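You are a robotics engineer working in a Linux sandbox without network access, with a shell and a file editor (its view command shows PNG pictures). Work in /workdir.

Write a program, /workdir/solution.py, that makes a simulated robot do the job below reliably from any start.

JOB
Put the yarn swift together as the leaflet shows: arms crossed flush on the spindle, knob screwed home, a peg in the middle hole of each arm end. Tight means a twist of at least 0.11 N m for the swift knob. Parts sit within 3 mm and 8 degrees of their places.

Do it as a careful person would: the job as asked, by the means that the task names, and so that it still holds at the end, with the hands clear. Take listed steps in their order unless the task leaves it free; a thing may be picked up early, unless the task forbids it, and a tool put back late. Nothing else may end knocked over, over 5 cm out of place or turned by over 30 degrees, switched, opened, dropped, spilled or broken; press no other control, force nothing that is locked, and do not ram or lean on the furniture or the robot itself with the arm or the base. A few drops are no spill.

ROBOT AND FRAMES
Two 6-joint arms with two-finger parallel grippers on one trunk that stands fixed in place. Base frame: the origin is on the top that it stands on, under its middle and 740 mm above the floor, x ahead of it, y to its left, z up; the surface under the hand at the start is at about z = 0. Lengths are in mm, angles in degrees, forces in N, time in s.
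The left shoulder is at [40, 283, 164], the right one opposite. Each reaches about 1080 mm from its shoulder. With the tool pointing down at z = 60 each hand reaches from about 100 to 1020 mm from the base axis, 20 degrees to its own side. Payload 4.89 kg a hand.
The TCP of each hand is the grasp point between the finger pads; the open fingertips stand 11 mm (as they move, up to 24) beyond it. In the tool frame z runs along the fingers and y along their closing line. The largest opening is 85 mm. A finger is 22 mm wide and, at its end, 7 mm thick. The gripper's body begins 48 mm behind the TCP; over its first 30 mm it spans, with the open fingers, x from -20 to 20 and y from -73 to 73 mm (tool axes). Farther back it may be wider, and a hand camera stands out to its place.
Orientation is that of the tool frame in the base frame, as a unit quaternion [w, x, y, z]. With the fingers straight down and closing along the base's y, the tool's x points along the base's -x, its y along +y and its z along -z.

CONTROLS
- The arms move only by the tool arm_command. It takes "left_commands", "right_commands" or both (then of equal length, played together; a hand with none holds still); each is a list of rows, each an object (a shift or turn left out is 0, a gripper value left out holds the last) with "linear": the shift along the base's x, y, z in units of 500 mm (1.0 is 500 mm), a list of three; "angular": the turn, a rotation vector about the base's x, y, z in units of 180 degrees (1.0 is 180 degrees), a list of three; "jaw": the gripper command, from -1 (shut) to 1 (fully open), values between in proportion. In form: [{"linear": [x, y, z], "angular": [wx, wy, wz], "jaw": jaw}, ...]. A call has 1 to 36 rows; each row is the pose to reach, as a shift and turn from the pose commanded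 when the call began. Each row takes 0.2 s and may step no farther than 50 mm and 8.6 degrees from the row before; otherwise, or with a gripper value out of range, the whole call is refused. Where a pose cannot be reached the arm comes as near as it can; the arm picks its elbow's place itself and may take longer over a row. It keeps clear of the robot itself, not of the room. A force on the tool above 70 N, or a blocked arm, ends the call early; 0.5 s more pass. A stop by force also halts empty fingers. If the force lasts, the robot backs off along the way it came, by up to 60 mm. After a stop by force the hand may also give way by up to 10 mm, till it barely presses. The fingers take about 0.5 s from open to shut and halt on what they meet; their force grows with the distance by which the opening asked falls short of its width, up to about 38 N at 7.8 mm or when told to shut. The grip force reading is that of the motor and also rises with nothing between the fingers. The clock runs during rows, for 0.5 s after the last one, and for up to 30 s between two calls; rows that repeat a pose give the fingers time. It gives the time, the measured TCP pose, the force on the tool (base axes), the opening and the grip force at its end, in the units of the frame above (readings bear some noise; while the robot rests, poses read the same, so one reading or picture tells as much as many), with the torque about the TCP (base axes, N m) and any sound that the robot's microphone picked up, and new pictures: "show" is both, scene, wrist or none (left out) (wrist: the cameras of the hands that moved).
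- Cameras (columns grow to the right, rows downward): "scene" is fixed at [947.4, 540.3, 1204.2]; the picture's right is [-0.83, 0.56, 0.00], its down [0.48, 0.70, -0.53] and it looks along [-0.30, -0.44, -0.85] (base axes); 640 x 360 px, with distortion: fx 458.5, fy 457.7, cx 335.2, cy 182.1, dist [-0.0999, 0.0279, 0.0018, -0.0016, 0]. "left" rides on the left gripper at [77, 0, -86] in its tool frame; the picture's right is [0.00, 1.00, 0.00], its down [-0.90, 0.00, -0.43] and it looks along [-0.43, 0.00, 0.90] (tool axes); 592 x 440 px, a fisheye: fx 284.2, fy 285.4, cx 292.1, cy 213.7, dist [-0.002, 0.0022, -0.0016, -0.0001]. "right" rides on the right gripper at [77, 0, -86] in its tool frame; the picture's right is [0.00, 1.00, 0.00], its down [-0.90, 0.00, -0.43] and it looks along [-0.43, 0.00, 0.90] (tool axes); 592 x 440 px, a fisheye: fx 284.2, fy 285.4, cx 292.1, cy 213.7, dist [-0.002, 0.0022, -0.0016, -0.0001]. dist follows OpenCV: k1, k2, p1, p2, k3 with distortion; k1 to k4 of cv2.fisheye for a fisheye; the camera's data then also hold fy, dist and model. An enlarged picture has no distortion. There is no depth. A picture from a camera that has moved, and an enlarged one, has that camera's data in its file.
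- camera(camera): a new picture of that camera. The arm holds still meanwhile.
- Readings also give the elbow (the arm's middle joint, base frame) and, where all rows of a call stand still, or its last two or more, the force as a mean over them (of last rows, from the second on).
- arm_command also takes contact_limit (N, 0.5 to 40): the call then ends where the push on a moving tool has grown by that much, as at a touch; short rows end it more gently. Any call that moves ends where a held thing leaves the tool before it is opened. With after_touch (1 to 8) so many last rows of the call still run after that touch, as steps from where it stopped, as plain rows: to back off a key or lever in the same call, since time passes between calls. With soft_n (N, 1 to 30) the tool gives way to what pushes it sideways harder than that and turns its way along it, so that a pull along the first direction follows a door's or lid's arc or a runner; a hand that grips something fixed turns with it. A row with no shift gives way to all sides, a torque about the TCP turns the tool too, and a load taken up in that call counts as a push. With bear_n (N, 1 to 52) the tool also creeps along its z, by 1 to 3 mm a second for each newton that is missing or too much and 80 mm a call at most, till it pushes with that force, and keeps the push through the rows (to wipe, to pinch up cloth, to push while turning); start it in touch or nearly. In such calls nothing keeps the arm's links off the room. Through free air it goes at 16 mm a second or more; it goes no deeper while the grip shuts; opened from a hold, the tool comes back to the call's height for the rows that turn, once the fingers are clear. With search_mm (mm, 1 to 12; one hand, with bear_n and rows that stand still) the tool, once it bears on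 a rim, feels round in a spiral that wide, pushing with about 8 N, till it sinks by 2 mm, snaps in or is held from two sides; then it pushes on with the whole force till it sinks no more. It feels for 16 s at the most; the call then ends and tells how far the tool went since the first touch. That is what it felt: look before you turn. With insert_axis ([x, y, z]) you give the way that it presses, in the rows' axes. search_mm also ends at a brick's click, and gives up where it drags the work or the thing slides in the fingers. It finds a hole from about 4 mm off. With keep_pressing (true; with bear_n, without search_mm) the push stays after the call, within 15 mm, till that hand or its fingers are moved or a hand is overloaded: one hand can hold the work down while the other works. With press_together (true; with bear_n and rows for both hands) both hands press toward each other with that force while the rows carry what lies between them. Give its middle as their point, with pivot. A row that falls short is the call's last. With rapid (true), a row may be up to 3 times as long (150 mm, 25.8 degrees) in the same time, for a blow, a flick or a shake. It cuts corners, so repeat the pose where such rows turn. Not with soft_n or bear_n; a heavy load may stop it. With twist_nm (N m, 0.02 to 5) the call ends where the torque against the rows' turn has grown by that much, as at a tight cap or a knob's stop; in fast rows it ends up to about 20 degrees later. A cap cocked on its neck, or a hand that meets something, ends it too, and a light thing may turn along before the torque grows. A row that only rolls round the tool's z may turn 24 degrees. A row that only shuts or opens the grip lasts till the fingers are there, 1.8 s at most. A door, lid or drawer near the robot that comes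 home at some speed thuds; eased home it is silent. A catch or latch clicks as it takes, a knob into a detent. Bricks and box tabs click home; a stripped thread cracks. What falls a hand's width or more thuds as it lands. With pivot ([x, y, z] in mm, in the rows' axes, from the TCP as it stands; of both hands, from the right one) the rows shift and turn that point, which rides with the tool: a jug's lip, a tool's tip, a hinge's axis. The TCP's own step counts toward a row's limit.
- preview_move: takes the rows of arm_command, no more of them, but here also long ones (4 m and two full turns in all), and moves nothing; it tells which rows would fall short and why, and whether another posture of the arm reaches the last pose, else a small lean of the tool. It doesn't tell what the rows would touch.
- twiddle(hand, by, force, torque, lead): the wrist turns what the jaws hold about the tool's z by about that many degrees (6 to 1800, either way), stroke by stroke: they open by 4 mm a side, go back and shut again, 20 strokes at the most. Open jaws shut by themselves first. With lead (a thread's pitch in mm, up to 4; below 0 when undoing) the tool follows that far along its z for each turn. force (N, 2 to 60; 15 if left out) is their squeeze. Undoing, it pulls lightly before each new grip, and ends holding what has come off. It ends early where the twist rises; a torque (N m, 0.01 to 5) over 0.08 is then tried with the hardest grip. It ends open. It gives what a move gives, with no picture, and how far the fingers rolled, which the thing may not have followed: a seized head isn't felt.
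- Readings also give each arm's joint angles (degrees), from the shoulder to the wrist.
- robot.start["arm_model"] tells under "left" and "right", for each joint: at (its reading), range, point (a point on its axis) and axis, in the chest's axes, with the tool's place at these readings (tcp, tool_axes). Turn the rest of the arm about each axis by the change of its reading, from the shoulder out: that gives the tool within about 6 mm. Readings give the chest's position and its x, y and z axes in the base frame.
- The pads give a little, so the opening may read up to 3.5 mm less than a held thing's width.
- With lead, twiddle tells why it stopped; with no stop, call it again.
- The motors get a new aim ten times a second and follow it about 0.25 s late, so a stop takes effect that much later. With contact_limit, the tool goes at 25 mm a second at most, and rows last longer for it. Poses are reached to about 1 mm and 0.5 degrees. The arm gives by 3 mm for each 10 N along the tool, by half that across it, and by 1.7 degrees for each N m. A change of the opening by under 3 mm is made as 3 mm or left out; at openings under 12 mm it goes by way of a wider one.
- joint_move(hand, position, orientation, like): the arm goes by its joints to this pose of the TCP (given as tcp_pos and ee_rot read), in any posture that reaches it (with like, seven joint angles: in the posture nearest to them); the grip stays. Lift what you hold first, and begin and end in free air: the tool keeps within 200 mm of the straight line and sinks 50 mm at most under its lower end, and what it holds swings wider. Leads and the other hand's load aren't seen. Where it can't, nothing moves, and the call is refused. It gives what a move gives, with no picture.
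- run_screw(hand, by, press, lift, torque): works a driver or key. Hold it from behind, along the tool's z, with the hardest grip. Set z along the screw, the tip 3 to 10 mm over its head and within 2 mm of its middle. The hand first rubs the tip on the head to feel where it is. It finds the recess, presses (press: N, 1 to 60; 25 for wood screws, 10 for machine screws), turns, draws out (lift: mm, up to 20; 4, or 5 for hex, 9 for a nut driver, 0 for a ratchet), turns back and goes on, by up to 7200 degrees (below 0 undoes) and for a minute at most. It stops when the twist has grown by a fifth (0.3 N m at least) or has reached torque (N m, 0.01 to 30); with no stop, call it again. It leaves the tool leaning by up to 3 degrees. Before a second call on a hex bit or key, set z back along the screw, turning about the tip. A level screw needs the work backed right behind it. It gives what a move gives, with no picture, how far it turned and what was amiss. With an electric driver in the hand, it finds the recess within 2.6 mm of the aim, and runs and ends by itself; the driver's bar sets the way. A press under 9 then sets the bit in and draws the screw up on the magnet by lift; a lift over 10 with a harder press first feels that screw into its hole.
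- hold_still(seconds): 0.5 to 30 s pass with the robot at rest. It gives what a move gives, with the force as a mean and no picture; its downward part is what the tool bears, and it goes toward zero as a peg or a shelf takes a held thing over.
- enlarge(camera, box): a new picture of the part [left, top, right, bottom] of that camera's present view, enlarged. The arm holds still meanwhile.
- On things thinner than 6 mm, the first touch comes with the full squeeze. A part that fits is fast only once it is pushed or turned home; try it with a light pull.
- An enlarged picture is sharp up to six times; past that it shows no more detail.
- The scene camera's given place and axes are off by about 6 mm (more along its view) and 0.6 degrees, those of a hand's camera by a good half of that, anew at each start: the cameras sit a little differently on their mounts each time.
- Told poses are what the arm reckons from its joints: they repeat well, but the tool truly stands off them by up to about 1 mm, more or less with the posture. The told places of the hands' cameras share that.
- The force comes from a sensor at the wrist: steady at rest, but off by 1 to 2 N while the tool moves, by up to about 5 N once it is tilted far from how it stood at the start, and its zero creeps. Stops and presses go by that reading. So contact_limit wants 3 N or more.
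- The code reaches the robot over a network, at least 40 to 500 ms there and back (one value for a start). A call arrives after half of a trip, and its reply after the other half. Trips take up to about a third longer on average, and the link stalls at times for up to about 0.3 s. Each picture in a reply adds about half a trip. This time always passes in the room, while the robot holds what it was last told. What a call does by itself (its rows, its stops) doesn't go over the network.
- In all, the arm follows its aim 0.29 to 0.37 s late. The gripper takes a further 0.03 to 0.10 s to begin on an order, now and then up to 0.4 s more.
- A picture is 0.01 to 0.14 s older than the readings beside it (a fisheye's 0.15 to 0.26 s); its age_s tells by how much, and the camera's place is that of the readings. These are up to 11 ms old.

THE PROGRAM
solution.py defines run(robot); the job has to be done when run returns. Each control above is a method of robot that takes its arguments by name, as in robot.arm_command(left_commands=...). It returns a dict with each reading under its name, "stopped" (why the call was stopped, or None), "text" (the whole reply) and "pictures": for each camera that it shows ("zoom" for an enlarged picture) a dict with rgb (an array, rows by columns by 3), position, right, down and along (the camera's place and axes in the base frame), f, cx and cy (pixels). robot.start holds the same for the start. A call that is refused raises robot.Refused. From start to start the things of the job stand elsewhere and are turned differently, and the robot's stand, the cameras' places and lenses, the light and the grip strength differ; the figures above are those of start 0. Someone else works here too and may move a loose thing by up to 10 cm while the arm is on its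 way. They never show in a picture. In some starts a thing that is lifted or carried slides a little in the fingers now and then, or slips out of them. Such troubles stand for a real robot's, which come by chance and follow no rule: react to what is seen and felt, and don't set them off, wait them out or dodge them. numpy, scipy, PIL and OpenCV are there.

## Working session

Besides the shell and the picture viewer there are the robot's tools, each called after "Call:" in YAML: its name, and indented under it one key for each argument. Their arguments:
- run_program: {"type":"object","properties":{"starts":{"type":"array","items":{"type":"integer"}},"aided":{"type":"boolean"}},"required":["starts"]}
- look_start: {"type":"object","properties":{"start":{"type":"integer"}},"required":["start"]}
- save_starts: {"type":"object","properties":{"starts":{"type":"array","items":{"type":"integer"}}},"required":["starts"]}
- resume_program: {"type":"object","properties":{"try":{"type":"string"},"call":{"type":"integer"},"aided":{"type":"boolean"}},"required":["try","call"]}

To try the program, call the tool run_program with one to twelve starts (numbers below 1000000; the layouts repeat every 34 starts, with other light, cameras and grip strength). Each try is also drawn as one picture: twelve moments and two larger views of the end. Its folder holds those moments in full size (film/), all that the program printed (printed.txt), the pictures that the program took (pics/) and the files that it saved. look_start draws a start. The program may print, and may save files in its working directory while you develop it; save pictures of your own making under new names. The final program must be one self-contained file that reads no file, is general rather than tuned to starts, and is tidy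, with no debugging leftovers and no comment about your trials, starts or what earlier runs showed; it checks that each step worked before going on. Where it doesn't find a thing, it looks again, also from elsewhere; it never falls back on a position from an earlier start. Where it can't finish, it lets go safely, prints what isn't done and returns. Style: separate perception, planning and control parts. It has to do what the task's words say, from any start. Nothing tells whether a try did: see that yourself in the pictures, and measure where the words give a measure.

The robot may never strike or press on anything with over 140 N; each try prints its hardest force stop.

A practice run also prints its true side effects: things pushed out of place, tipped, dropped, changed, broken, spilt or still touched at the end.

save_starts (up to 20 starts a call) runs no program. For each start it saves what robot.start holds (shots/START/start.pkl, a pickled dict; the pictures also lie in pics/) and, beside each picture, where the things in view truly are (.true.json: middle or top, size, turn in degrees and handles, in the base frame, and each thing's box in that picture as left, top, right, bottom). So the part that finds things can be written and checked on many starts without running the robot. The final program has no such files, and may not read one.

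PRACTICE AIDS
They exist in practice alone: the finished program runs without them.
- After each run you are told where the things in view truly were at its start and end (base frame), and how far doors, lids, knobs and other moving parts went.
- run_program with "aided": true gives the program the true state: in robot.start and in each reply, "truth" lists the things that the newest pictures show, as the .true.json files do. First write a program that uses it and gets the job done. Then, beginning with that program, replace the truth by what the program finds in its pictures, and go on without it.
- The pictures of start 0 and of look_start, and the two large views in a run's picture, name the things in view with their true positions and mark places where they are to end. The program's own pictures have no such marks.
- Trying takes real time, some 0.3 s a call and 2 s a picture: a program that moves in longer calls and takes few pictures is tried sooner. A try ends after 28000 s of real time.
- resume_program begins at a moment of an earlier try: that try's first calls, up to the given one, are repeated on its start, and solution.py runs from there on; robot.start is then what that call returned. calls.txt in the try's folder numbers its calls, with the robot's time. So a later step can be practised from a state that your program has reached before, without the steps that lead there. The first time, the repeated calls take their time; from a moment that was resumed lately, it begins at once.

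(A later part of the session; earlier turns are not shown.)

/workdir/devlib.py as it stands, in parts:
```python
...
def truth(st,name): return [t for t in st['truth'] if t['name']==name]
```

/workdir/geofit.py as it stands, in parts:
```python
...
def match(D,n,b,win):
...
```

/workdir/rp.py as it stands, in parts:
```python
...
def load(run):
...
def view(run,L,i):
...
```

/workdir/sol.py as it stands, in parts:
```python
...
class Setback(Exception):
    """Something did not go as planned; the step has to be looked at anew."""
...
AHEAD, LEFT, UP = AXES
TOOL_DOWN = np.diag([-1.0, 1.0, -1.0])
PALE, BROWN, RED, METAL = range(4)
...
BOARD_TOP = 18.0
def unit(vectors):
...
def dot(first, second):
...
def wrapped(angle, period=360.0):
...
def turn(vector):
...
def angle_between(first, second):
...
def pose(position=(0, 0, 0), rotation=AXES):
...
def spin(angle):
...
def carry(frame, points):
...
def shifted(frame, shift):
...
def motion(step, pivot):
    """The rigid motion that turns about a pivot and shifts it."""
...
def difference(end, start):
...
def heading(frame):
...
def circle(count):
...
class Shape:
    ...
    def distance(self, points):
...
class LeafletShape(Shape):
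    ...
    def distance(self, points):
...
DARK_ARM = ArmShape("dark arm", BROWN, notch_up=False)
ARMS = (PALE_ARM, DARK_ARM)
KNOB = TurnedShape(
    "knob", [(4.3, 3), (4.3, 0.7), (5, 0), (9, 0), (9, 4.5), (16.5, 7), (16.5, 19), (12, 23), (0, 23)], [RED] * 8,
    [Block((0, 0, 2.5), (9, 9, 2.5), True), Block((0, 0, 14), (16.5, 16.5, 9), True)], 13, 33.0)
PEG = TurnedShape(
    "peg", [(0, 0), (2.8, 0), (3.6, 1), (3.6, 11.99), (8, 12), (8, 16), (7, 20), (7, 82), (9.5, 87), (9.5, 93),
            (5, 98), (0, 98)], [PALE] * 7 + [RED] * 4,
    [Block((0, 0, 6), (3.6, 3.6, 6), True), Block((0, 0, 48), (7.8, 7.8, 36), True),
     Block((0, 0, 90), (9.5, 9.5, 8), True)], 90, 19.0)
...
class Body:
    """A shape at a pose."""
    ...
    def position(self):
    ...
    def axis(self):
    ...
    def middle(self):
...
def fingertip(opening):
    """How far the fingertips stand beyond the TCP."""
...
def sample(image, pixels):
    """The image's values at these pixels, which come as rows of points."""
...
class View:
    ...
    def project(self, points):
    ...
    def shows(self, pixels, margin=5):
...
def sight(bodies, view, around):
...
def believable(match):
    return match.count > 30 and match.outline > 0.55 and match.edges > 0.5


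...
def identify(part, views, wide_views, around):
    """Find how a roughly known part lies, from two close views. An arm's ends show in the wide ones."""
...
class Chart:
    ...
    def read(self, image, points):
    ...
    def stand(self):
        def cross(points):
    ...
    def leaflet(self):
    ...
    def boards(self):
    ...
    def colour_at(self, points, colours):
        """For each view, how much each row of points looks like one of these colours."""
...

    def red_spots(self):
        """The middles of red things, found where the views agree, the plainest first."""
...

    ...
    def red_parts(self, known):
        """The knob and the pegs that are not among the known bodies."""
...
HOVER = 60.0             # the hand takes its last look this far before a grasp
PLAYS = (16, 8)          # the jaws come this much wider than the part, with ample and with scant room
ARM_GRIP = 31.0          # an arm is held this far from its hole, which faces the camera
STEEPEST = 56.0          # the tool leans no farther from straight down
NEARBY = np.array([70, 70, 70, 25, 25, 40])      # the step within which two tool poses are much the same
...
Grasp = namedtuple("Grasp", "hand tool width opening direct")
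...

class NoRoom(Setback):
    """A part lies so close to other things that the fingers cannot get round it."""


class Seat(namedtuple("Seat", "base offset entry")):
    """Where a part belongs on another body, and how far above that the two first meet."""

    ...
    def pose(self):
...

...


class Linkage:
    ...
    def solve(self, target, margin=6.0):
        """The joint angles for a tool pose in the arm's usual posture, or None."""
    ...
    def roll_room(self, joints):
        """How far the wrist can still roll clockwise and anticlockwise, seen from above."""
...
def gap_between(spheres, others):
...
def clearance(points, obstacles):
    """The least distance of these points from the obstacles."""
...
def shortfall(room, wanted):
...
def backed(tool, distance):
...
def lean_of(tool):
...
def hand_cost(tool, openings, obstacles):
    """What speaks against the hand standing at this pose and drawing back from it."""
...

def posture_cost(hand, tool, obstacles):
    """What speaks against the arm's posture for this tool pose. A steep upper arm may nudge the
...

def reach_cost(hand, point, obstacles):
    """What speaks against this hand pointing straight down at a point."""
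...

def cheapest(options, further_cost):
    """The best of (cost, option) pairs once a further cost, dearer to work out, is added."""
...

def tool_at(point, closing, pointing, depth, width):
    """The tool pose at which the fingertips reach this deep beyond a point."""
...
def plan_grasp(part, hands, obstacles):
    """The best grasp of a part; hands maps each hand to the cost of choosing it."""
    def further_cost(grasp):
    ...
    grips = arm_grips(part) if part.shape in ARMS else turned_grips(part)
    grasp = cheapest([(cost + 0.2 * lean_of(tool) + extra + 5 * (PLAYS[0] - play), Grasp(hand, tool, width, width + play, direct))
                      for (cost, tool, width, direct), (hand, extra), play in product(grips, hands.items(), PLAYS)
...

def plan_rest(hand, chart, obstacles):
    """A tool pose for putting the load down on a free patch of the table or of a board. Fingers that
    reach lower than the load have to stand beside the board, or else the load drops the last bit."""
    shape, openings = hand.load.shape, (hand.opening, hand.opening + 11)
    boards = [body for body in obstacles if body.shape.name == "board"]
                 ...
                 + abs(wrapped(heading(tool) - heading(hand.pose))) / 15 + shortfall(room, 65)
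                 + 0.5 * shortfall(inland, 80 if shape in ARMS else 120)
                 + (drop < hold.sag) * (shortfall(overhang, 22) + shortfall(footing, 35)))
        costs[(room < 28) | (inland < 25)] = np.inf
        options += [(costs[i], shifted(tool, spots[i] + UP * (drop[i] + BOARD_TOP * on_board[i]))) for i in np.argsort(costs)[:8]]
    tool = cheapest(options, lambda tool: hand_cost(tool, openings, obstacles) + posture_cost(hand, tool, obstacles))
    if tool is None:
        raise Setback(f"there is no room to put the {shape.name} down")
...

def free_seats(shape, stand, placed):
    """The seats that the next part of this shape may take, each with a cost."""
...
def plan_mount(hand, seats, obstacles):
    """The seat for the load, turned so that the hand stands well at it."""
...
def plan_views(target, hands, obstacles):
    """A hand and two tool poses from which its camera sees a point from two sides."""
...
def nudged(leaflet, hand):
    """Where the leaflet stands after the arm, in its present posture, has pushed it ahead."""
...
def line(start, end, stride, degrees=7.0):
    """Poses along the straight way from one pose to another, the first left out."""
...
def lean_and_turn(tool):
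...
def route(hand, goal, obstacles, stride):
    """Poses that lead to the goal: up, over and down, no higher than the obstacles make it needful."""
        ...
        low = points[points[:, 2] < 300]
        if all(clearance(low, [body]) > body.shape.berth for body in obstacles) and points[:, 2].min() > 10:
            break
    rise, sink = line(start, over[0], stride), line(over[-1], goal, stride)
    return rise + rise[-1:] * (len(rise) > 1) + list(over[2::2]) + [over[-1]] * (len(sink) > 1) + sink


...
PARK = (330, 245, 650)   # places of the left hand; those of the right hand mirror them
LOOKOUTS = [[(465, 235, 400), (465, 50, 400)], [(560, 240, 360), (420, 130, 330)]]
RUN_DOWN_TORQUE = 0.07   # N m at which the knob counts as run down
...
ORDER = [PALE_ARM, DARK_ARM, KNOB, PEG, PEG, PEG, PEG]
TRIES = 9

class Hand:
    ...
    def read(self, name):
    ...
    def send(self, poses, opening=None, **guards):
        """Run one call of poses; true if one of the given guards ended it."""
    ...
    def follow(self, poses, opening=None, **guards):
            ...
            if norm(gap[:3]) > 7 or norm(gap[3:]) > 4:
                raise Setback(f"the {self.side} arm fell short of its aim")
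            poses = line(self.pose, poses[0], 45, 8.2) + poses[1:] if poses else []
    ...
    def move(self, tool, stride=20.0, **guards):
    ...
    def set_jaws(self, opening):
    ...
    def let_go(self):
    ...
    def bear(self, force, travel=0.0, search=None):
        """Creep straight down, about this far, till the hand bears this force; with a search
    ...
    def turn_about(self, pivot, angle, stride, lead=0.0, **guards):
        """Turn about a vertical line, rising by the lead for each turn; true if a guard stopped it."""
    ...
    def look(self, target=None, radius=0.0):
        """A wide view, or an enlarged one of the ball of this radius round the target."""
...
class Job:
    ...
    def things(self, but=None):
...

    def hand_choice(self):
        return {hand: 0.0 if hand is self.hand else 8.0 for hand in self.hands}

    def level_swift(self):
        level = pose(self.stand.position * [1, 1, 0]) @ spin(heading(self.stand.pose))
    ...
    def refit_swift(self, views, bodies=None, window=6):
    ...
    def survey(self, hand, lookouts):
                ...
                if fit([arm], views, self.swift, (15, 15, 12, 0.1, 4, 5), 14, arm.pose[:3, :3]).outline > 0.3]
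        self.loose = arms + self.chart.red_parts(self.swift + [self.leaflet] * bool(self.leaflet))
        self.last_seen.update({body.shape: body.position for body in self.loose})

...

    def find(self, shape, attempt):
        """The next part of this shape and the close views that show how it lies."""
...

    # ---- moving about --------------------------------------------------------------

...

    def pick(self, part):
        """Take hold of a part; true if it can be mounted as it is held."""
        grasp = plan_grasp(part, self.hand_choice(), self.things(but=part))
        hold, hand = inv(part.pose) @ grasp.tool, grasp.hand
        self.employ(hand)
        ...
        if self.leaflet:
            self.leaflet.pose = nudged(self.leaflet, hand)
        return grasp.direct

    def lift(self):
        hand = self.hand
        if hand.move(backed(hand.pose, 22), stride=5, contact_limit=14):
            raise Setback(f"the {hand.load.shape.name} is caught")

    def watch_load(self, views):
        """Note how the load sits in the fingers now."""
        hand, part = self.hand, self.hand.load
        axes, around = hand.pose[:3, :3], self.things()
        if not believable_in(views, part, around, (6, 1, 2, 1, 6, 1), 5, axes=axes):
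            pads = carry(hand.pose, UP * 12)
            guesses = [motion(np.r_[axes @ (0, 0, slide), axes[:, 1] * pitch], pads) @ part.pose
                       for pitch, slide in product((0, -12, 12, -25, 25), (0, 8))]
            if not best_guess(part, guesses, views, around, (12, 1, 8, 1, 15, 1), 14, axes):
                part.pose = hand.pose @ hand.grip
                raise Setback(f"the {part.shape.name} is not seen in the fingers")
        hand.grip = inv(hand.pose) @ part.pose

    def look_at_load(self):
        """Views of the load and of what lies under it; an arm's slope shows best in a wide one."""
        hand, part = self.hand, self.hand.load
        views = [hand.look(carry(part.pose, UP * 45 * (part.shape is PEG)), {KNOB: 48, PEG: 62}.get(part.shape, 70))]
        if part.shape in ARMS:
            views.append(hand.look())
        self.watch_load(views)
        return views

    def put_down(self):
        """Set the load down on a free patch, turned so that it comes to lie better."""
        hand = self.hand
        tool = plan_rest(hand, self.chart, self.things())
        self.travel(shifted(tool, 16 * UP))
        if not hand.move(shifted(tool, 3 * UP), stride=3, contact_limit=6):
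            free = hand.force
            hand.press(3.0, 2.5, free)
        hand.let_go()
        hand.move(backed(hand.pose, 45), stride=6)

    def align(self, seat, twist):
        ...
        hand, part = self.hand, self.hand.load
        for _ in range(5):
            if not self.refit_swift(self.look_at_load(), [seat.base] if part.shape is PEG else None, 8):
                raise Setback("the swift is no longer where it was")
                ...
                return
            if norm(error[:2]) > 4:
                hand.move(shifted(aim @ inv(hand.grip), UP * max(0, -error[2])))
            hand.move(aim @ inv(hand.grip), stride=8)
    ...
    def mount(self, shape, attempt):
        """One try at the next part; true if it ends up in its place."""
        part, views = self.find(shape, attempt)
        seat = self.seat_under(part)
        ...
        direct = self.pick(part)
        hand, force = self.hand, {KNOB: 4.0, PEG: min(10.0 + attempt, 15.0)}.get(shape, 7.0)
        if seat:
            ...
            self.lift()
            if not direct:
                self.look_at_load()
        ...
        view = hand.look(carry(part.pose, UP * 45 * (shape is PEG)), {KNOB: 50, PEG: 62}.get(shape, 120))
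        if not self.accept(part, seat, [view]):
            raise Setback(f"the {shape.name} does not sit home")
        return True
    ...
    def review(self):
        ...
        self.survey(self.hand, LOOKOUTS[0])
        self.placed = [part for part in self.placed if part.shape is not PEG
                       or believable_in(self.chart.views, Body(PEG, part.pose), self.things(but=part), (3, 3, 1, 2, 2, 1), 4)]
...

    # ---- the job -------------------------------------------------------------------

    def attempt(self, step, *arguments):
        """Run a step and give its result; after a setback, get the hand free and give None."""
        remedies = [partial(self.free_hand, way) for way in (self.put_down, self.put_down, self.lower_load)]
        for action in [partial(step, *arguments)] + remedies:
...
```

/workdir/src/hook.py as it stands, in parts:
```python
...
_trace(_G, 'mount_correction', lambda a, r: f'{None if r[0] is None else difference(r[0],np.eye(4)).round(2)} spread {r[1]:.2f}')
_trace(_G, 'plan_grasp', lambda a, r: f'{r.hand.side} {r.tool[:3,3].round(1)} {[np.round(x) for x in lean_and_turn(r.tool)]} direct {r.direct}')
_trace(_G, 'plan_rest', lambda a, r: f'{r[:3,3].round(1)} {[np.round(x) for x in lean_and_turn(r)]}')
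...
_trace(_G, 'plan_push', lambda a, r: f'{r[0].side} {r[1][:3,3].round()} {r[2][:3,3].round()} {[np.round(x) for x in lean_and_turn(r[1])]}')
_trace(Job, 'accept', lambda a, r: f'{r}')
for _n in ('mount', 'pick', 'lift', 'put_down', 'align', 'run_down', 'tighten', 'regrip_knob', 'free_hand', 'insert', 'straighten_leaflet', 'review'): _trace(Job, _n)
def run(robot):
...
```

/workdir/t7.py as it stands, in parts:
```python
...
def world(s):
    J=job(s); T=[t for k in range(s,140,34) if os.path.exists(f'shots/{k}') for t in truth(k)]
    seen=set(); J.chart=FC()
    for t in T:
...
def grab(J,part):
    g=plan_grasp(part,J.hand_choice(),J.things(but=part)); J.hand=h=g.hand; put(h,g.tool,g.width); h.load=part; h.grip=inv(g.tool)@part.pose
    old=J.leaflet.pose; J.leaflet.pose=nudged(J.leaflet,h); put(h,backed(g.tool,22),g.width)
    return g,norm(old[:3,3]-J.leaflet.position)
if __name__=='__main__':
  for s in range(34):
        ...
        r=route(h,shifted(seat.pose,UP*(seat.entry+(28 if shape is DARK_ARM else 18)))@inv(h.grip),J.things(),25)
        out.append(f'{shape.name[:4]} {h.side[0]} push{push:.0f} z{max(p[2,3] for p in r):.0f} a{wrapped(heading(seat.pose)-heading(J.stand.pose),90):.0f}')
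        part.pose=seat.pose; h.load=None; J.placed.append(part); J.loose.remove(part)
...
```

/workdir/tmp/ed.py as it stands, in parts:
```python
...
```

View /workdir/tmp/a.png

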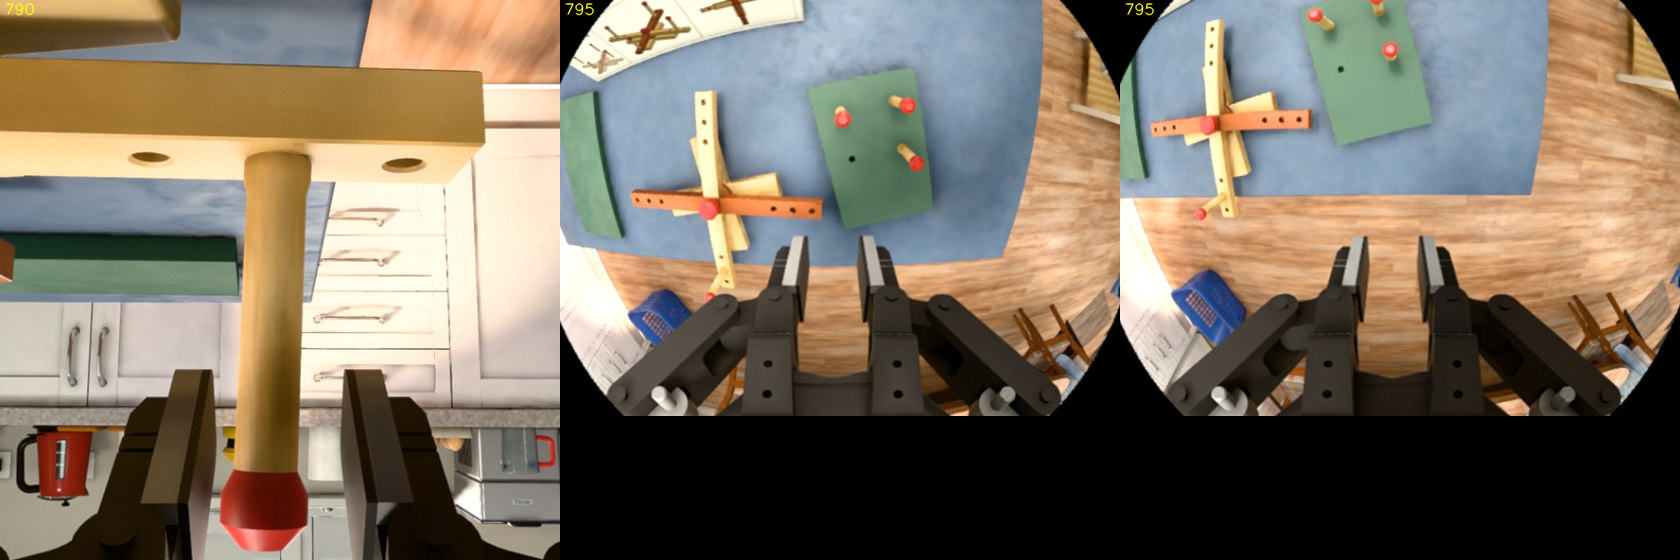

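```bash
cd /workdir && cat > tmp/e3.py <<'E'
from ed import *
sub(B,'''    return match.count > 30 and match.outline > 0.55 and match.edges > 0.5
''','''    """Clear edges make up for an outline that is lost against a background of the same colour."""
    return match.count > 30 and match.edges > 0.5 and match.outline > (0.3 if match.edges > 0.82 else 0.55)
''')
sub(B,'''    def red_spots(self):''','''    def head_sightings(self, peg):
        """Whether a peg's red head shows, in each view that has a clear sight of its place."""
        head = (peg.middle + circle(6) * 4)[None]
        return [red > 0.5 for red, view in zip(self.colour_at(head, [RED])[:, 0], self.views)
                if np.all(sample(view.unhidden, view.project(head)) * view.shows(view.project(head)))]

    def red_spots(self):''')
between(C,'def posture_cost(','    steep =','''def limb_room(spheres, obstacles):
    """How far these spheres keep from the obstacles and the table."""
    gaps = [body.distance(spheres[:, :3]) for body in obstacles] + [spheres[:, 2]]
    return (np.min(gaps, axis=0) - spheres[:, 3]).min()


def posture_cost(hand, tool, obstacles):
    """What speaks against the arm's posture for this tool pose. A steep upper arm may nudge the
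    leaflet along; a stretched one would bear down on it."""
    joints = hand.linkage.solve(tool)
    if joints is None or abs(joints[4]) > 140 or any(norm(difference(tool, other) / NEARBY) < 1 for other in hand.barred):
        return np.inf
    limbs = hand.linkage.limbs(joints)
    outer = np.vstack([limbs.fore, limbs.wrist])
    upper_room, room = limb_room(limbs.upper, obstacles), limb_room(outer, obstacles)
''')
between(C,'def cheapest(','def tool_at(','''def cheapest(options, further_cost, usual=0.0):
    """The best of (cost, option) pairs once a further cost, dearer to work out, is added. Options
    that could only win with a further cost below the usual one are not tried."""
    best_cost, best = np.inf, None
    for cost, option in sorted(options, key=lambda pair: pair[0]):
        if cost + usual >= best_cost:
            break
        cost += further_cost(option)
        if cost < best_cost:
            best_cost, best = cost, option
    return best


''')
between(C,'def plan_rest(','    shape, openings','''def retaking_cost(part, hands, obstacles):
    """What speaks against taking a part up again. A lying knob or peg is taken slantwise from its top."""
    if part.shape in ARMS or abs(part.axis[2]) > 0.7:
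        return min(extra + reach_cost(hand, part.middle + 20 * UP, obstacles) for hand, extra in hands.items())
    point = part.middle - part.axis * 28 * (part.shape is PEG)
    tool = tool_at(point, np.cross(UP, part.axis), unit(-UP - part.axis), -6.0, part.shape.width)
    cost = hand_cost(tool, [part.shape.width + PLAYS[0]], obstacles)
    return cost if cost == np.inf else 2 * cost + min(
        extra + max(posture_cost(hand, backed(tool, back), obstacles) for back in (0, HOVER)) for hand, extra in hands.items())


def plan_rest(hand, hands, chart, obstacles):
    """A tool pose for putting the load down on a free patch of the table or of a board, where one of
    the hands can take it up well. Fingers that reach lower than the load have to stand beside the
    board, or else the load drops the last bit."""
''')
between(C,'        costs[(room < 28) | (inland < 25)] = np.inf','    if tool is None:','''        order = np.array([i for i in np.argsort(costs) if room[i] > 28 and inland[i] > 25], int)
        for i in order[np.unique(spots[order] // 80, axis=0, return_index=True)[1]]:
            options.append((costs[i], shifted(tool, spots[i] + UP * (drop[i] + BOARD_TOP * on_board[i]))))

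    def further_cost(tool):
        cost = 2 * hand_cost(tool, openings, obstacles)
        if cost < np.inf:
            cost += max(posture_cost(hand, backed(tool, back), obstacles) for back in (0, 45))
        if cost < np.inf:
            cost += retaking_cost(Body(shape, tool @ hand.grip), hands, obstacles) - min(hands.values())
        return cost

    tool = cheapest(options, further_cost, usual=30)
''')
sub(C,'''                 + 0.5 * shortfall(inland, 80 if shape in ARMS else 120)
''','''                 + shortfall(inland, 70 if shape in ARMS else 110)
''')
sub(C,'''def free_seats(''','''def plan_drag(part, hands, obstacles):
    """A hand, a tool pose that sets its shut fingers on top of a part, and the direction in which
    the part is drawn into the open."""
    cloud = part.cloud
    beside = [body for body in obstacles if body.shape.name != "board" or cloud[:, 2].min() < BOARD_TOP - 4]
    column = np.vstack([cloud, cloud + 30 * UP])
    ways = circle(24)
    merits = [sum(min(clearance(points + way * step, beside), 25) for points, step in ((cloud, 10), (cloud, 25), (column, 40)))
              - 6 * abs(np.dot(way, part.axis)) for way in ways]
    way = ways[np.argmax(merits)]
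    point = part.middle + (part.pose[:3, 0] * ARM_GRIP if part.shape in ARMS else 0)
    top = cloud[norm((cloud - point)[:, :2], axis=1) < 18, 2].max() - point[2]
    options = []
    for lean, yaw in product([0 * UP, *circle(8) * 15, *circle(8) * 30], range(0, 360, 30)):
        rotation = turn(lean) @ spin(yaw)[:3, :3] @ TOOL_DOWN
        tool = backed(pose(point, rotation), top + fingertip(0))
        cost = max(hand_cost(shifted(tool, way * step + 3 * UP), [0], obstacles) for step in (0, 2 * STROKE))
        options += [(cost + norm(lean) + extra, (hand, tool, way)) for hand, extra in hands.items() if cost < np.inf]
    return cheapest(options, lambda drag: max(posture_cost(drag[0], backed(drag[1], back), obstacles) for back in (0, HOVER)))


def sweeps_clear(stand, arms, angle, obstacles):
    """Whether the arms can be turned about the spindle by this angle without touching anything."""
    cloud = np.vstack([arm.cloud for arm in arms])
    swept = [carry(motion(np.r_[0, 0, 0, UP * part], stand.position), cloud) for part in np.linspace(0, angle, 16)[1:]]
    return clearance(np.vstack(swept), obstacles) > 3


def free_seats(''')
sub(C,'''STEEPEST = 56.0 ''','''STROKE = 12.0            # shut fingers draw a part this far at a time; a rolling one goes half as far
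STEEPEST = 56.0 ''')
sub(C,'''        if all(clearance(low, [body]) > body.shape.berth for body in obstacles) and points[:, 2].min() > 10:
            break
''','''        if all(clearance(low, [body]) > body.shape.berth for body in obstacles) and points[:, 2].min() > 10:
            postures = [hand.linkage.solve(tool) for tool in over[::4]]
            if all(limb_room(hand.linkage.limbs(joints).wrist, obstacles) > 8 for joints in postures if joints is not None):
                break
''')

sub(D,'[(560, 240, 360), (420, 130, 330)]]','[(580, 260, 370), (510, 60, 370)]]')
sub(D,'TRIES = 9','CROSS_PLAY = 6.0         # arms that stand farther than this from over the feet are turned back\nTRIES = 16')
sub(D,'''                raise Setback(f"the {self.side} arm fell short of its aim")''','''                self.barred.append((part + poses)[-1])
                raise Setback(f"the {self.side} arm fell short of its aim")''')
between(D,'    def hand_choice(self):','    def level_swift(','''    def hand_choice(self, shape=None):
        """The cost of working with each hand; with a shape, that of reaching its seat as well."""
        costs = {hand: 0.0 if hand is self.hand else 8.0 for hand in self.hands}
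        if shape:
            seats = free_seats(shape, self.stand, self.placed)[:4]
            for hand in self.hands:
                places = [carry(seat.pose, shape.middle + 15 * UP) for _, seat in seats]
                costs[hand] += min([reach_cost(hand, place, self.things()) for place in places] + [200])
        return costs

''')
sub(D,'''        self.loose = arms + self.chart.red_parts(self.swift + [self.leaflet] * bool(self.leaflet))
''','''        pegs = [Body(PEG, seat.pose) for _, seat in free_seats(PEG, self.stand, self.placed)]
        pegs = [peg for peg in pegs if min(self.chart.head_sightings(peg), default=False)]
        self.loose = arms + pegs + self.chart.red_parts(self.swift + pegs + [self.leaflet] * bool(self.leaflet))
''')
between(D,'    def find(self, shape, attempt):','    # ---- moving about','''    def inspect(self, part):
        """Look at a part closely from two sides; gives the views if they show how it lies."""
        hand, tools = plan_views(part.middle, self.hand_choice(), self.things())
        self.employ(hand)
        views = []
        for tool in sorted(tools, key=lambda tool: norm(tool[:3, 3] - hand.pose[:3, 3])):
            self.travel(tool)
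            views.append(hand.look(part.cloud.mean(axis=0), {KNOB: 36, PEG: 65}.get(part.shape, 135)))
        return views if identify(part, views, self.chart.views, self.things(but=part)) else None

    def find(self, shape, attempt):
        """The next part of this shape and the close views that show how it lies, or None twice."""
        side = self.last_seen.get(shape, 0 * UP)[1]
        hands = sorted(self.hands, key=lambda hand: -hand.mirror[1] * side - 120 * (hand is self.hand))
        for hand, lookouts in product(hands, LOOKOUTS[::-1] if attempt % 2 else LOOKOUTS):
            self.survey(hand, lookouts)
            parts = sorted((body for body in self.loose if body.shape is shape),
                           key=lambda body: norm(body.position - self.stand.position))
            for part in np.roll(parts, -(attempt // 5)):
                views = self.inspect(part)
                if views:
                    return part, views
        return None, None

''')
sub(D,'''    def pick(self, part):
        """Take hold of a part; true if it can be mounted as it is held."""
        grasp = plan_grasp(part, self.hand_choice(), self.things(but=part))
        hold, hand''','''    def pick(self, part, grasp):
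        hold, hand''')
sub(D,'''            self.leaflet.pose = nudged(self.leaflet, hand)
        return grasp.direct
''','''            self.leaflet.pose = nudged(self.leaflet, hand)

    def drag(self, part, hand, tool, way):
        """Draw a part into the open in short strokes, with the shut fingers on top of it."""
        offset = tool[:3, 3] - part.middle
        self.employ(hand)
        hand.set_jaws(0)
        self.travel(backed(tool, HOVER))
        for _ in range(4):
            self.track(part, 10)
            tool = pose(part.middle + offset, tool[:3, :3])
            hand.move(shifted(tool, 4 * UP), stride=5, contact_limit=5)
            hand.bear(4.0, 4.0)
            hand.send(line(hand.pose, shifted(hand.pose, way * STROKE), 2.0), bear_n=4.0, insert_axis=list(-UP))
            hand.move(shifted(hand.pose, 16 * UP), stride=3)
            part.pose = shifted(part.pose, way * STROKE * 0.75)
        hand.move(backed(hand.pose, HOVER), opening=45)

    def turn_cross(self, angles):
        """Turn the arms on the spindle by the first of these angles that there is room for."""
        arms, around = self.placed[:2], self.loose + [self.leaflet] * bool(self.leaflet)
        angles = [angle for angle in angles if arms and sweeps_clear(self.stand, arms, angle, around)]
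        if not angles:
            raise Setback("the arms cannot be turned")
        arm, seated = arms[-1], arms[-1].pose
        try:
            self.pick(arm, plan_grasp(arm, self.hand_choice(), self.things(but=arm)))
            clockwise, anticlockwise = self.hand.linkage.roll_room(self.hand.joints)
            angle = np.clip(angles[0], 7 - clockwise, anticlockwise - 7)
            self.hand.turn_about(self.stand.position, angle, 4.0, contact_limit=8)
        finally:
            arm.pose = seated
            self.hand.let_go()
        self.hand.move(backed(self.hand.pose, HOVER), stride=10)
        self.survey(self.hand, LOOKOUTS[0])

    def make_room(self, part, attempt):
        """Get a hemmed-in or unseen part into the open: draw it out, or turn the arms away from over it."""
        drag = part and plan_drag(part, self.hand_choice(), self.things(but=part))
        if drag and (attempt % 4 < 3 or not self.placed):
            self.drag(part, *drag)
        else:
            self.turn_cross((35, -35, 20, -20))
''')
sub(D,'plan_rest(hand, self.chart, self.things())','plan_rest(hand, self.hand_choice(hand.load.shape), self.chart, self.things())')
sub(D,'''        for _ in range(5):
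            if not self.refit_swift(self.look''','''        for allowed in (np.inf, np.inf, 4.0, 3.0, 2.5):
            if not self.refit_swift(self.look''')
sub(D,'''            if norm(error[:2]) > 4:
''','''            if norm(error[:2]) > allowed:
                raise Setback(f"the {part.shape.name} does not come to stand over its seat")
            if norm(error[:2]) > 4:
''')
between(D,'''        part, views = self.find(shape, attempt)''','''        hand, force =''','''        if self.hand.load:
            raise Setback("the hand is not free")
        part, views = self.find(shape, attempt)
        if part is None:
            print(f"No {shape.name} is in sight.")
            return self.make_room(None, attempt)
        seat = self.seat_under(part)
        if seat and shape is not KNOB and self.accept(part, seat, views):
            return True
        grasp = plan_grasp(part, self.hand_choice(shape), self.things(but=part))
        if grasp is None:
            return self.make_room(part, attempt)
        self.pick(part, grasp)
''')
sub(D,'            if not direct:','            if not grasp.direct:')
sub(D,'''        if not self.accept(part, seat, [view]):
            raise''','''        if not (self.accept(part, seat, [view]) or self.accept(part, seat, self.inspect(part) or [view])):
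            raise''')
between(D,'''        self.placed = [part for part in self.placed if part.shape is not PEG''','''    # ---- the job''','''        self.placed = [part for part in self.placed if part.shape is not PEG or all(self.chart.head_sightings(part))]
        self.straighten_leaflet()
        askew = wrapped(heading(self.placed[0].pose) - heading(self.stand.pose), 90)
        if len(self.placed) == len(ORDER) and abs(askew) > CROSS_PLAY:
            self.turn_cross((-askew, 90 * np.sign(askew) - askew))

''')
sub(D,'(self.put_down, self.put_down, self.lower_load)','[self.put_down] * 3 + [self.lower_load]')
between(C,'class NoRoom(','class Seat(','')
between(C,'''    grasp = cheapest([(cost + 0.2''','''def retaking_cost''','''    return cheapest([(cost + 0.2 * lean_of(tool) + extra + 5 * (PLAYS[0] - play), Grasp(hand, tool, width, width + play, direct))
                     for (cost, tool, width, direct), (hand, extra), play in product(grips, hands.items(), PLAYS)
                     if lean_of(tool) <= STEEPEST], further_cost)


''')
sub(C,'''    """The best grasp of a part; hands maps each hand to the cost of choosing it."""''','''    """The best grasp of a part, if there is room for one; hands maps each hand to the cost of choosing it."""''')
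sub(D,'''        try:
            self.pick(arm, plan_grasp(arm, self.hand_choice(), self.things(but=arm)))
''','''        grasp = plan_grasp(arm, self.hand_choice(), self.things(but=arm))
        if grasp is None:
            raise Setback("there is no room to take hold of the arms")
        try:
            self.pick(arm, grasp)
''')
sub(H,"lambda a, r: f'{r.hand.side} {r.tool","lambda a, r: 'None' if r is None else f'{r.hand.side} {r.tool")
sub(H,"'straighten_leaflet', 'review')","'straighten_leaflet', 'review', 'drag', 'turn_cross', 'make_room')")
sub(H,"_trace(Job, 'accept'","_trace(_G, 'plan_drag', lambda a, r: 'None' if r is None else f'{r[0].side} {r[1][:3,3].round()} {[np.round(x) for x in lean_and_turn(r[1])]} way {r[2].round(2)}')\n_trace(Job, 'accept'")
E
(cd tmp && python3 e3.py) && sed -i 's/g=plan_grasp(part,J.hand_choice(),J.things(but=part))/g=plan_grasp(part,J.hand_choice(part.shape),J.things(but=part))/' t7.py && cat > t8.py <<'E'
"""whole-job planning over all layouts"""
from cs import *
def step(J,shape):
    part=min([b for b in J.loose if b.shape is shape],key=lambda b:norm(b.position-J.stand.position))
    g,push=grab(J,part); h=J.hand
    seat=plan_mount(h,free_seats(shape,J.stand,J.placed),J.things())
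    goal=shifted(seat.pose,UP*(seat.entry+(28 if shape is DARK_ARM else 18)))@inv(h.grip)
    r=route(h,goal,J.things(),25); pc=posture_cost(h,seat.pose@inv(h.grip),J.things())
    put(h,seat.pose@inv(h.grip),g.width); J.leaflet.pose=nudged(J.leaflet,h); put(h,goal,g.width)
    part.pose=shifted(seat.pose,-UP*7.5*(shape is KNOB)); h.load=None; J.placed.append(part); J.loose.remove(part)
    return f'{shape.name[0]}{h.side[0].upper()}{"" if g.direct else "i"}'+(f' push{push:.0f}' if push>1 else '')+f' z{max(p[2,3] for p in r):.0f}'+(f' c{pc:.0f}' if pc>25 else '')
def fill(J):
    while sum(b.shape is PEG for b in J.loose)<4: J.loose.append(Body(PEG,pose(J.boards[0].position+[7*len(J.loose),0,6])))
if __name__=='__main__':
  for s in range(34):
    J=world(s); out=[]
    for shape in ORDER:
        try: out.append(step(J,shape))
        except Exception as e: out.append(f'{shape.name} {e!r}'[:50]); break
    print(s,*out,sep='|')
E
time python3 t8.py
```

```text
0|pR z108|dR z116|kL z111|pL z197|pL z167|pL z167|pL z167
1|pR z111|dR z109|kR z111|pR z177|pR z167|pR z167|pR z167
2|pR push17 z108|dR push7 z109|kL z151|pL z167|pL z167|pL z167|pL z167
3|pR z108|dR z109|kL z111|pL z167|pL z167|pL z167|peg Setback('the peg cannot be mounted as it is he
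4|pR z108|dR z109|kL z111|pL z167|pL z167|pL z167|pR z187
5|pR z108|dR z109|kL push21 z111|pL z167|pL z167|pL z237 c50|pR z167
6|pR z108|dR z109|kL z131|pL z177|pL z167|pL z167|pL z167
7|pR z108|dR z109|kL z111|pL z167|pL z167|pL z167|pR z247
8|pL z108|dR push4 z109|kL z111|pL z177|pL z167|pL z167|pL z167
9|pR push35 z178|dR push16 z218|kR z111|pR z197|pR z167|pR z167|pR z167
10|pR z108|dR z109|kL z141|pL z167|pL z197|pL z167|pL z167
11|pR push10 z108|dR push3 z109|kL z141|pL z167|pL z167|pL z167|pL z167
12|pR z108|dR z109|kRi z107|pR z187|pR z167|pL z167|pL z167
13|pR z108|dR z109|kL z111|pL z167|pL z167|pL z167 c33|peg Setback('the peg cannot be mounted as it is he
14|pR z108|dR z109|kL z111|pL z167|pL z167|pL z167|pR z177
15|pR z108|dR z109|kL z111|pL z167|pL z167|pL z167|peg Setback('the peg cannot be mounted as it is he
16|pR z108|dR z109|kL push17 z141|pL z187|pL z167|pL z167|pR z257
17|pR z108|dR z109|kL z111|pL z167|pL z167|pL z167|pR z167
18|pR z108|dR z109|kR z111|pR z197|pR z167|pR z167|pR z167
19|pR z108|dR z109|kL z111|pL z167|pL z167|pL z167|peg Setback('the peg cannot be mounted as it is he
20|pR z108|dR z109|kL push3 z111|pL z167|pL z167 c25|pL z167|pL z167
21|pR z108|dR z109|kL z111|pL z167|pL z167|pL z167|pR z247
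22|pR z108|dR z109|kRi z109|pR z177|pR z167|pR z167|pR z167
23|pR z108|dR z109|kL push43 z111|pL z197|pL z167|pL z167|pL z167
24|pR z108|dR z109|kLi z121|pR z197|pL push14 z167|pR z167|pL push10 z167
25|pR z108|dR z109|kL z111|pL z167|pL z197 c41|pL z167|pL z167 c46
26|pR z108|dR z109|kL z111|pL z187|pL z167|pL z167|pL z167
27|pR push20 z128|dR push10 z188|kL z111|pL z197|pL z167|pL z167|pL z167
28|pR z108|dR z109|kL z121|pL z167|pL z167|pL z167|peg Setback('the peg cannot be mounted as it is he
29|pR z108|dR z109|kL z111|pL z167|pL z167|pL z167|peg Setback('the peg cannot be mounted as it is he
30|pR z126|dR z109|kRi z107|pR z177|pR z167|pL z167|pR z167
31|pR z108|dR z109|kL z111|pL z167|pL z167|pL z167|peg Setback('the peg cannot be mounted as it is he
32|pR z108|dR z109|kL z111|pL z167|pL z167|pL z167|pL z167
33|pR z108|dR z109|kL z111|pL z197|pL z167|pL z167|pR z257
real	3m43.541s
user	3m40.782s
sys	0m1.428s
```

```bash
cd /workdir && cat > tmp/y1.py <<'E'
import sys; sys.path.insert(0,'/workdir')
from t8 import *
def info(h,p,ob):
    out=[]
    for yaw in (-60,60):
        j=h.linkage.solve(pose(p)@spin(yaw)@pose(rotation=TOOL_DOWN))
        if j is None: continue
        L=h.linkage.limbs(j); return f'{h.side[0]}: up{limb_room(L.upper,ob):.0f}/{angle_between(L.upper[-1,:3]-L.upper[0,:3],UP):.0f}° out{limb_room(np.vstack([L.fore,L.wrist]),ob):.0f} j{j[:3].round()}'
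    return h.side[0]+': unreachable'
for s in (3,13,15,19,28,29,31,12,22,24,30):
    J=world(s); ob=[J.leaflet]
    if s in (12,22,24,30):
        k=[b for b in J.loose if b.shape is KNOB][0]
        print(s,'knob',k.middle.round(),*[info(h,k.middle+15*UP,ob) for h in J.hands]); p=J.stand.position+85*UP
        print('   seat',p.round(),*[info(h,p,ob) for h in J.hands]); continue
    far=min((carry(J.stand.pose,v*135+UP*137) for v in circle(4)),key=lambda p:p[1])
    print(s,'leaf',J.leaflet.position.round(),'far seat',far.round(),*[info(h,far,ob) for h in J.hands])
    b=min([b for b in J.loose if b.shape is PEG],key=lambda b:b.position[1]); print('   peg',b.middle.round(),*[info(h,b.middle+8*UP,ob) for h in J.hands])
E
python3 tmp/y1.py; grep -l "leant" runs/01[89]*/printed.txt
```

```text
3 leaf [271. -25.   0.] far seat [ 437. -205.  137.] l: up38/36° out184 j[48. 36. 74.] r: up25/2° out209 j[ 12.  -2. 125.]
   peg [500. 157.  96.] l: up59/11° out176 j[ 16.  11. 116.] r: up2/37° out176 j[42. 37. 77.]
13 leaf [256.   0.   0.] far seat [ 432. -212.  137.] l: up18/36° out192 j[49. 36. 73.] r: up33/4° out209 j[ 11.  -4. 126.]
   peg [445. 211.  96.] l: up33/1° out176 j[ 11.   1. 127.] r: up11/38° out176 j[48. 38. 74.]
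15 leaf [256.   0.   0.] far seat [ 417. -125.  137.] l: up45/26° out207 j[45. 26. 90.] r: up56/2° out206 j[ 23.   2. 121.]
   peg [433. 221.  96.] l: up31/1° out176 j[ 10.  -1. 129.] r: up10/39° out176 j[49. 39. 73.]
19 leaf [286.   5.   0.] far seat [ 414. -180.  137.] l: up54/31° out180 j[48. 31. 81.] r: up65/3° out179 j[ 16.  -3. 126.]
   peg [449. 214.  96.] l: up50/2° out176 j[ 10.   2. 127.] r: up27/39° out176 j[48. 39. 73.]
28 leaf [275.  -4.   0.] far seat [ 418. -133.  137.] l: up54/26° out194 j[45. 26. 89.] r: up65/1° out189 j[ 22.   1. 121.]
   peg [448. 295.  96.] l: up29/3° out176 j[ -1.  -3. 131.] r: up5/49° out162 j[52. 49. 55.]
29 leaf [256.   0.   0.] far seat [ 535. -127.  137.] l: up7/35° out209 j[38. 35. 75.] r: up29/14° out209 j[ 18.  14. 106.]
   peg [425. 197.  96.] l: up37/0° out176 j[ 13.  -0. 128.] r: up19/36° out176 j[49. 36. 79.]
31 leaf [256.   0.   0.] far seat [ 411. -150.  137.] l: up40/28° out200 j[47. 28. 86.] r: up50/1° out198 j[ 20.  -1. 124.]
   peg [436. 214.  96.] l: up32/0° out176 j[ 11.   0. 128.] r: up12/38° out176 j[49. 38. 74.]
12 knob [581. 239.  32.] l: up-5/21° out119 j[  5.  21. 113.] r: up0/56° out118 j[42. 56. 50.]
   seat [495. -12.  85.] l: up40/25° out157 j[ 32.  24. 100.] r: up101/23° out157 j[ 30.  23. 103.]
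22 knob [645. 233.  32.] l: up-44/28° out119 j[  5.  28. 102.] r: up-30/63° out118 j[39. 63. 36.]
   seat [514. -48.  85.] l: up4/29° out157 j[34. 29. 93.] r: up107/21° out157 j[ 26.  21. 105.]
24 knob [576. 423.  32.] l: up-12/17° out119 j[-15.  17. 119.] r: unreachable
   seat [540.   3.  85.] l: up-5/27° out157 j[29. 27. 96.] r: up48/28° out157 j[29. 28. 95.]
30 knob [627. 341.  32.] l: up-28/23° out118 j[ -6.  23. 109.] r: unreachable
   seat [496.  34.  85.] l: up45/21° out157 j[ 28.  21. 106.] r: up107/26° out157 j[34. 26. 97.]
runs/019_start9/printed.txt
```

```bash
cd /workdir && cat > tmp/y2.py <<'E'
import sys; sys.path.insert(0,'/workdir')
from t8 import *
for s in (3,13,15,29):
    J=world(s)
    for shape in ORDER[:-1]: step(J,shape)
    part=[b for b in J.loose if b.shape is PEG][0]; print(s,J.hand_choice(PEG).values(),part.middle.round())
    g,_=grab(J,part); h=J.hand
    seat=free_seats(PEG,J.stand,J.placed)[0][1]; print(seat.pose[:3,3].round(),h.side,lean_of(g.tool))
    for a in range(0,360,90):
        t=seat.pose@spin(a)@inv(h.grip); j=h.linkage.solve(t)
        if j is None: continue
        L=h.linkage.limbs(j); ob=J.things()
        print('  ',a,round(hand_cost(t,(19,29),ob),1),round(posture_cost(h,t,ob),1),f'up{limb_room(L.upper,ob):.0f}/{angle_between(L.upper[-1,:3]-L.upper[0,:3],UP):.0f} fore{limb_room(L.fore,ob):.0f} wrist{limb_room(L.wrist,ob):.0f} fold{gap_between(L.wrist,np.vstack([L.column,L.upper])):.0f} x{L.wrist[:,0].min():.0f}')
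E
python3 tmp/y2.py
```

```text
3 dict_values([200.0, np.float64(44.32348809833521)]) [448. 254.  96.]
[ 628. -198.   38.] left 0.0
   0 0.0 inf up-26/53 fore199 wrist159 fold287 x549
   90 0.0 inf up-26/53 fore199 wrist159 fold287 x549
   270 0.0 inf up-26/53 fore199 wrist159 fold287 x549
13 dict_values([200.0, np.float64(10.654698429947025)]) [502. 305.  96.]
[ 616. -162.   38.] left 0.0
   0 0.0 inf up-24/47 fore202 wrist159 fold287 x536
   90 0.0 inf up-24/47 fore202 wrist159 fold287 x536
   270 0.0 inf up-24/47 fore202 wrist159 fold287 x536
15 dict_values([200.0, np.float64(10.99430536272023)]) [492. 313.  96.]
[ 608. -112.   38.] left 0.0
   90 0.0 inf up-10/40 fore199 wrist159 fold287 x525
   180 0.0 inf up-10/40 fore199 wrist159 fold287 x525
   270 0.0 inf up-10/40 fore199 wrist159 fold287 x525
29 dict_values([200.0, 208.0]) [413. 276.  96.]
[691. -17.  38.] left 0.0
   0 0.0 inf up-11/41 fore206 wrist159 fold287 x600
   90 0.0 inf up-11/41 fore206 wrist159 fold287 x600
   180 0.0 inf up-11/41 fore206 wrist159 fold287 x600
   270 0.0 inf up-11/41 fore206 wrist159 fold287 x600
```

```bash
cd /workdir && cat > tmp/y3.py <<'E'
import sys; sys.path.insert(0,'/workdir')
from t7 import *
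import glob
known={}
for s in range(34):
    T=[t for k in range(s,140,34) if os.path.exists(f'shots/{k}') for t in truth(k) if 'leaflet' in t['name']]
    if not T:
        for d in glob.glob(f'runs/0[12]*_start{s}/rec.pkl'):
            T+=[t for e in pickle.load(open(d,'rb'))[:30] if isinstance(e[2],dict) for t in e[2].get('truth',[]) if 'leaflet' in t['name']]
    if T: known[s]=T[0]
pickle.dump(known,open('leaflets.pkl','wb')); print('missing',[s for s in range(34) if s not in known])
print([(s,*[int(v) for v in t['centre'][:2]],int(t['yaw'])) for s,t in known.items()])
E
python3 tmp/y3.py; python3 - <<'E'
import re
s=open('/workdir/t7.py').read()
s=s.replace("    seen=set(); J.chart=FC()","    seen=set(); J.chart=FC(); LF=pickle.load(open('leaflets.pkl','rb')); T+=[LF[s]] if s in LF else []")
open('/workdir/t7.py','w').write(s)
E
cat > tmp/y4.py <<'E'
import sys; sys.path.insert(0,'/workdir')
from t7 import *
tot=bad=0
for s in range(34):
    J=world(s); row=''
    for d in circle(8)*85:
        p=J.stand.position+d+85*UP
        c=min(reach_cost(h,p,[J.leaflet]) for h in J.hands); row+='X' if c==np.inf else '+' if c>60 else '.'
    print(s,row,end=' | ')
E
python3 tmp/y4.py
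```

```text
missing [4, 25, 31]
[(0, 201, 14, 90), (1, 217, 73, 90), (2, 179, -32, 85), (3, 175, -20, 87), (5, 205, 37, 99), (6, 217, 24, 94), (7, 170, -11, 86), (8, 189, -26, 86), (9, 173, -110, 90), (10, 182, -16, 84), (11, 179, -50, 96), (12, 209, 75, 90), (13, 185, 13, 95), (14, 225, 81, 87), (15, 187, -15, 86), (16, 205, 34, 93), (17, 192, 30, 86), (18, 199, 90, 92), (19, 190, 8, 88), (20, 198, 45, 82), (21, 207, 65, 82), (22, 208, 74, 101), (23, 183, 39, 93), (24, 175, 37, 94), (26, 190, -7, 91), (27, 199, -94, 88), (28, 179, -4, 90), (29, 198, -69, 90), (30, 223, 137, 94), (32, 198, -11, 88), (33, 219, -6, 93)]
0 ........ | 1 ........ | 2 ........ | 3 +....... | 4 ........ | 5 ........ | 6 ........ | 7 ........ | 8 ........ | 9 ........ | 10 ........ | 11 ........ | 12 ........ | 13 ........ | 14 ........ | 15 ........ | 16 ........ | 17 ........ | 18 ........ | 19 ........ | 20 ........ | 21 ........ | 22 ........ | 23 ........ | 24 ........ | 25 ........ | 26 ........ | 27 ........ | 28 ........ | 29 ........ | 30 ........ | 31 ........ | 32 ........ | 33 ........ | 
```

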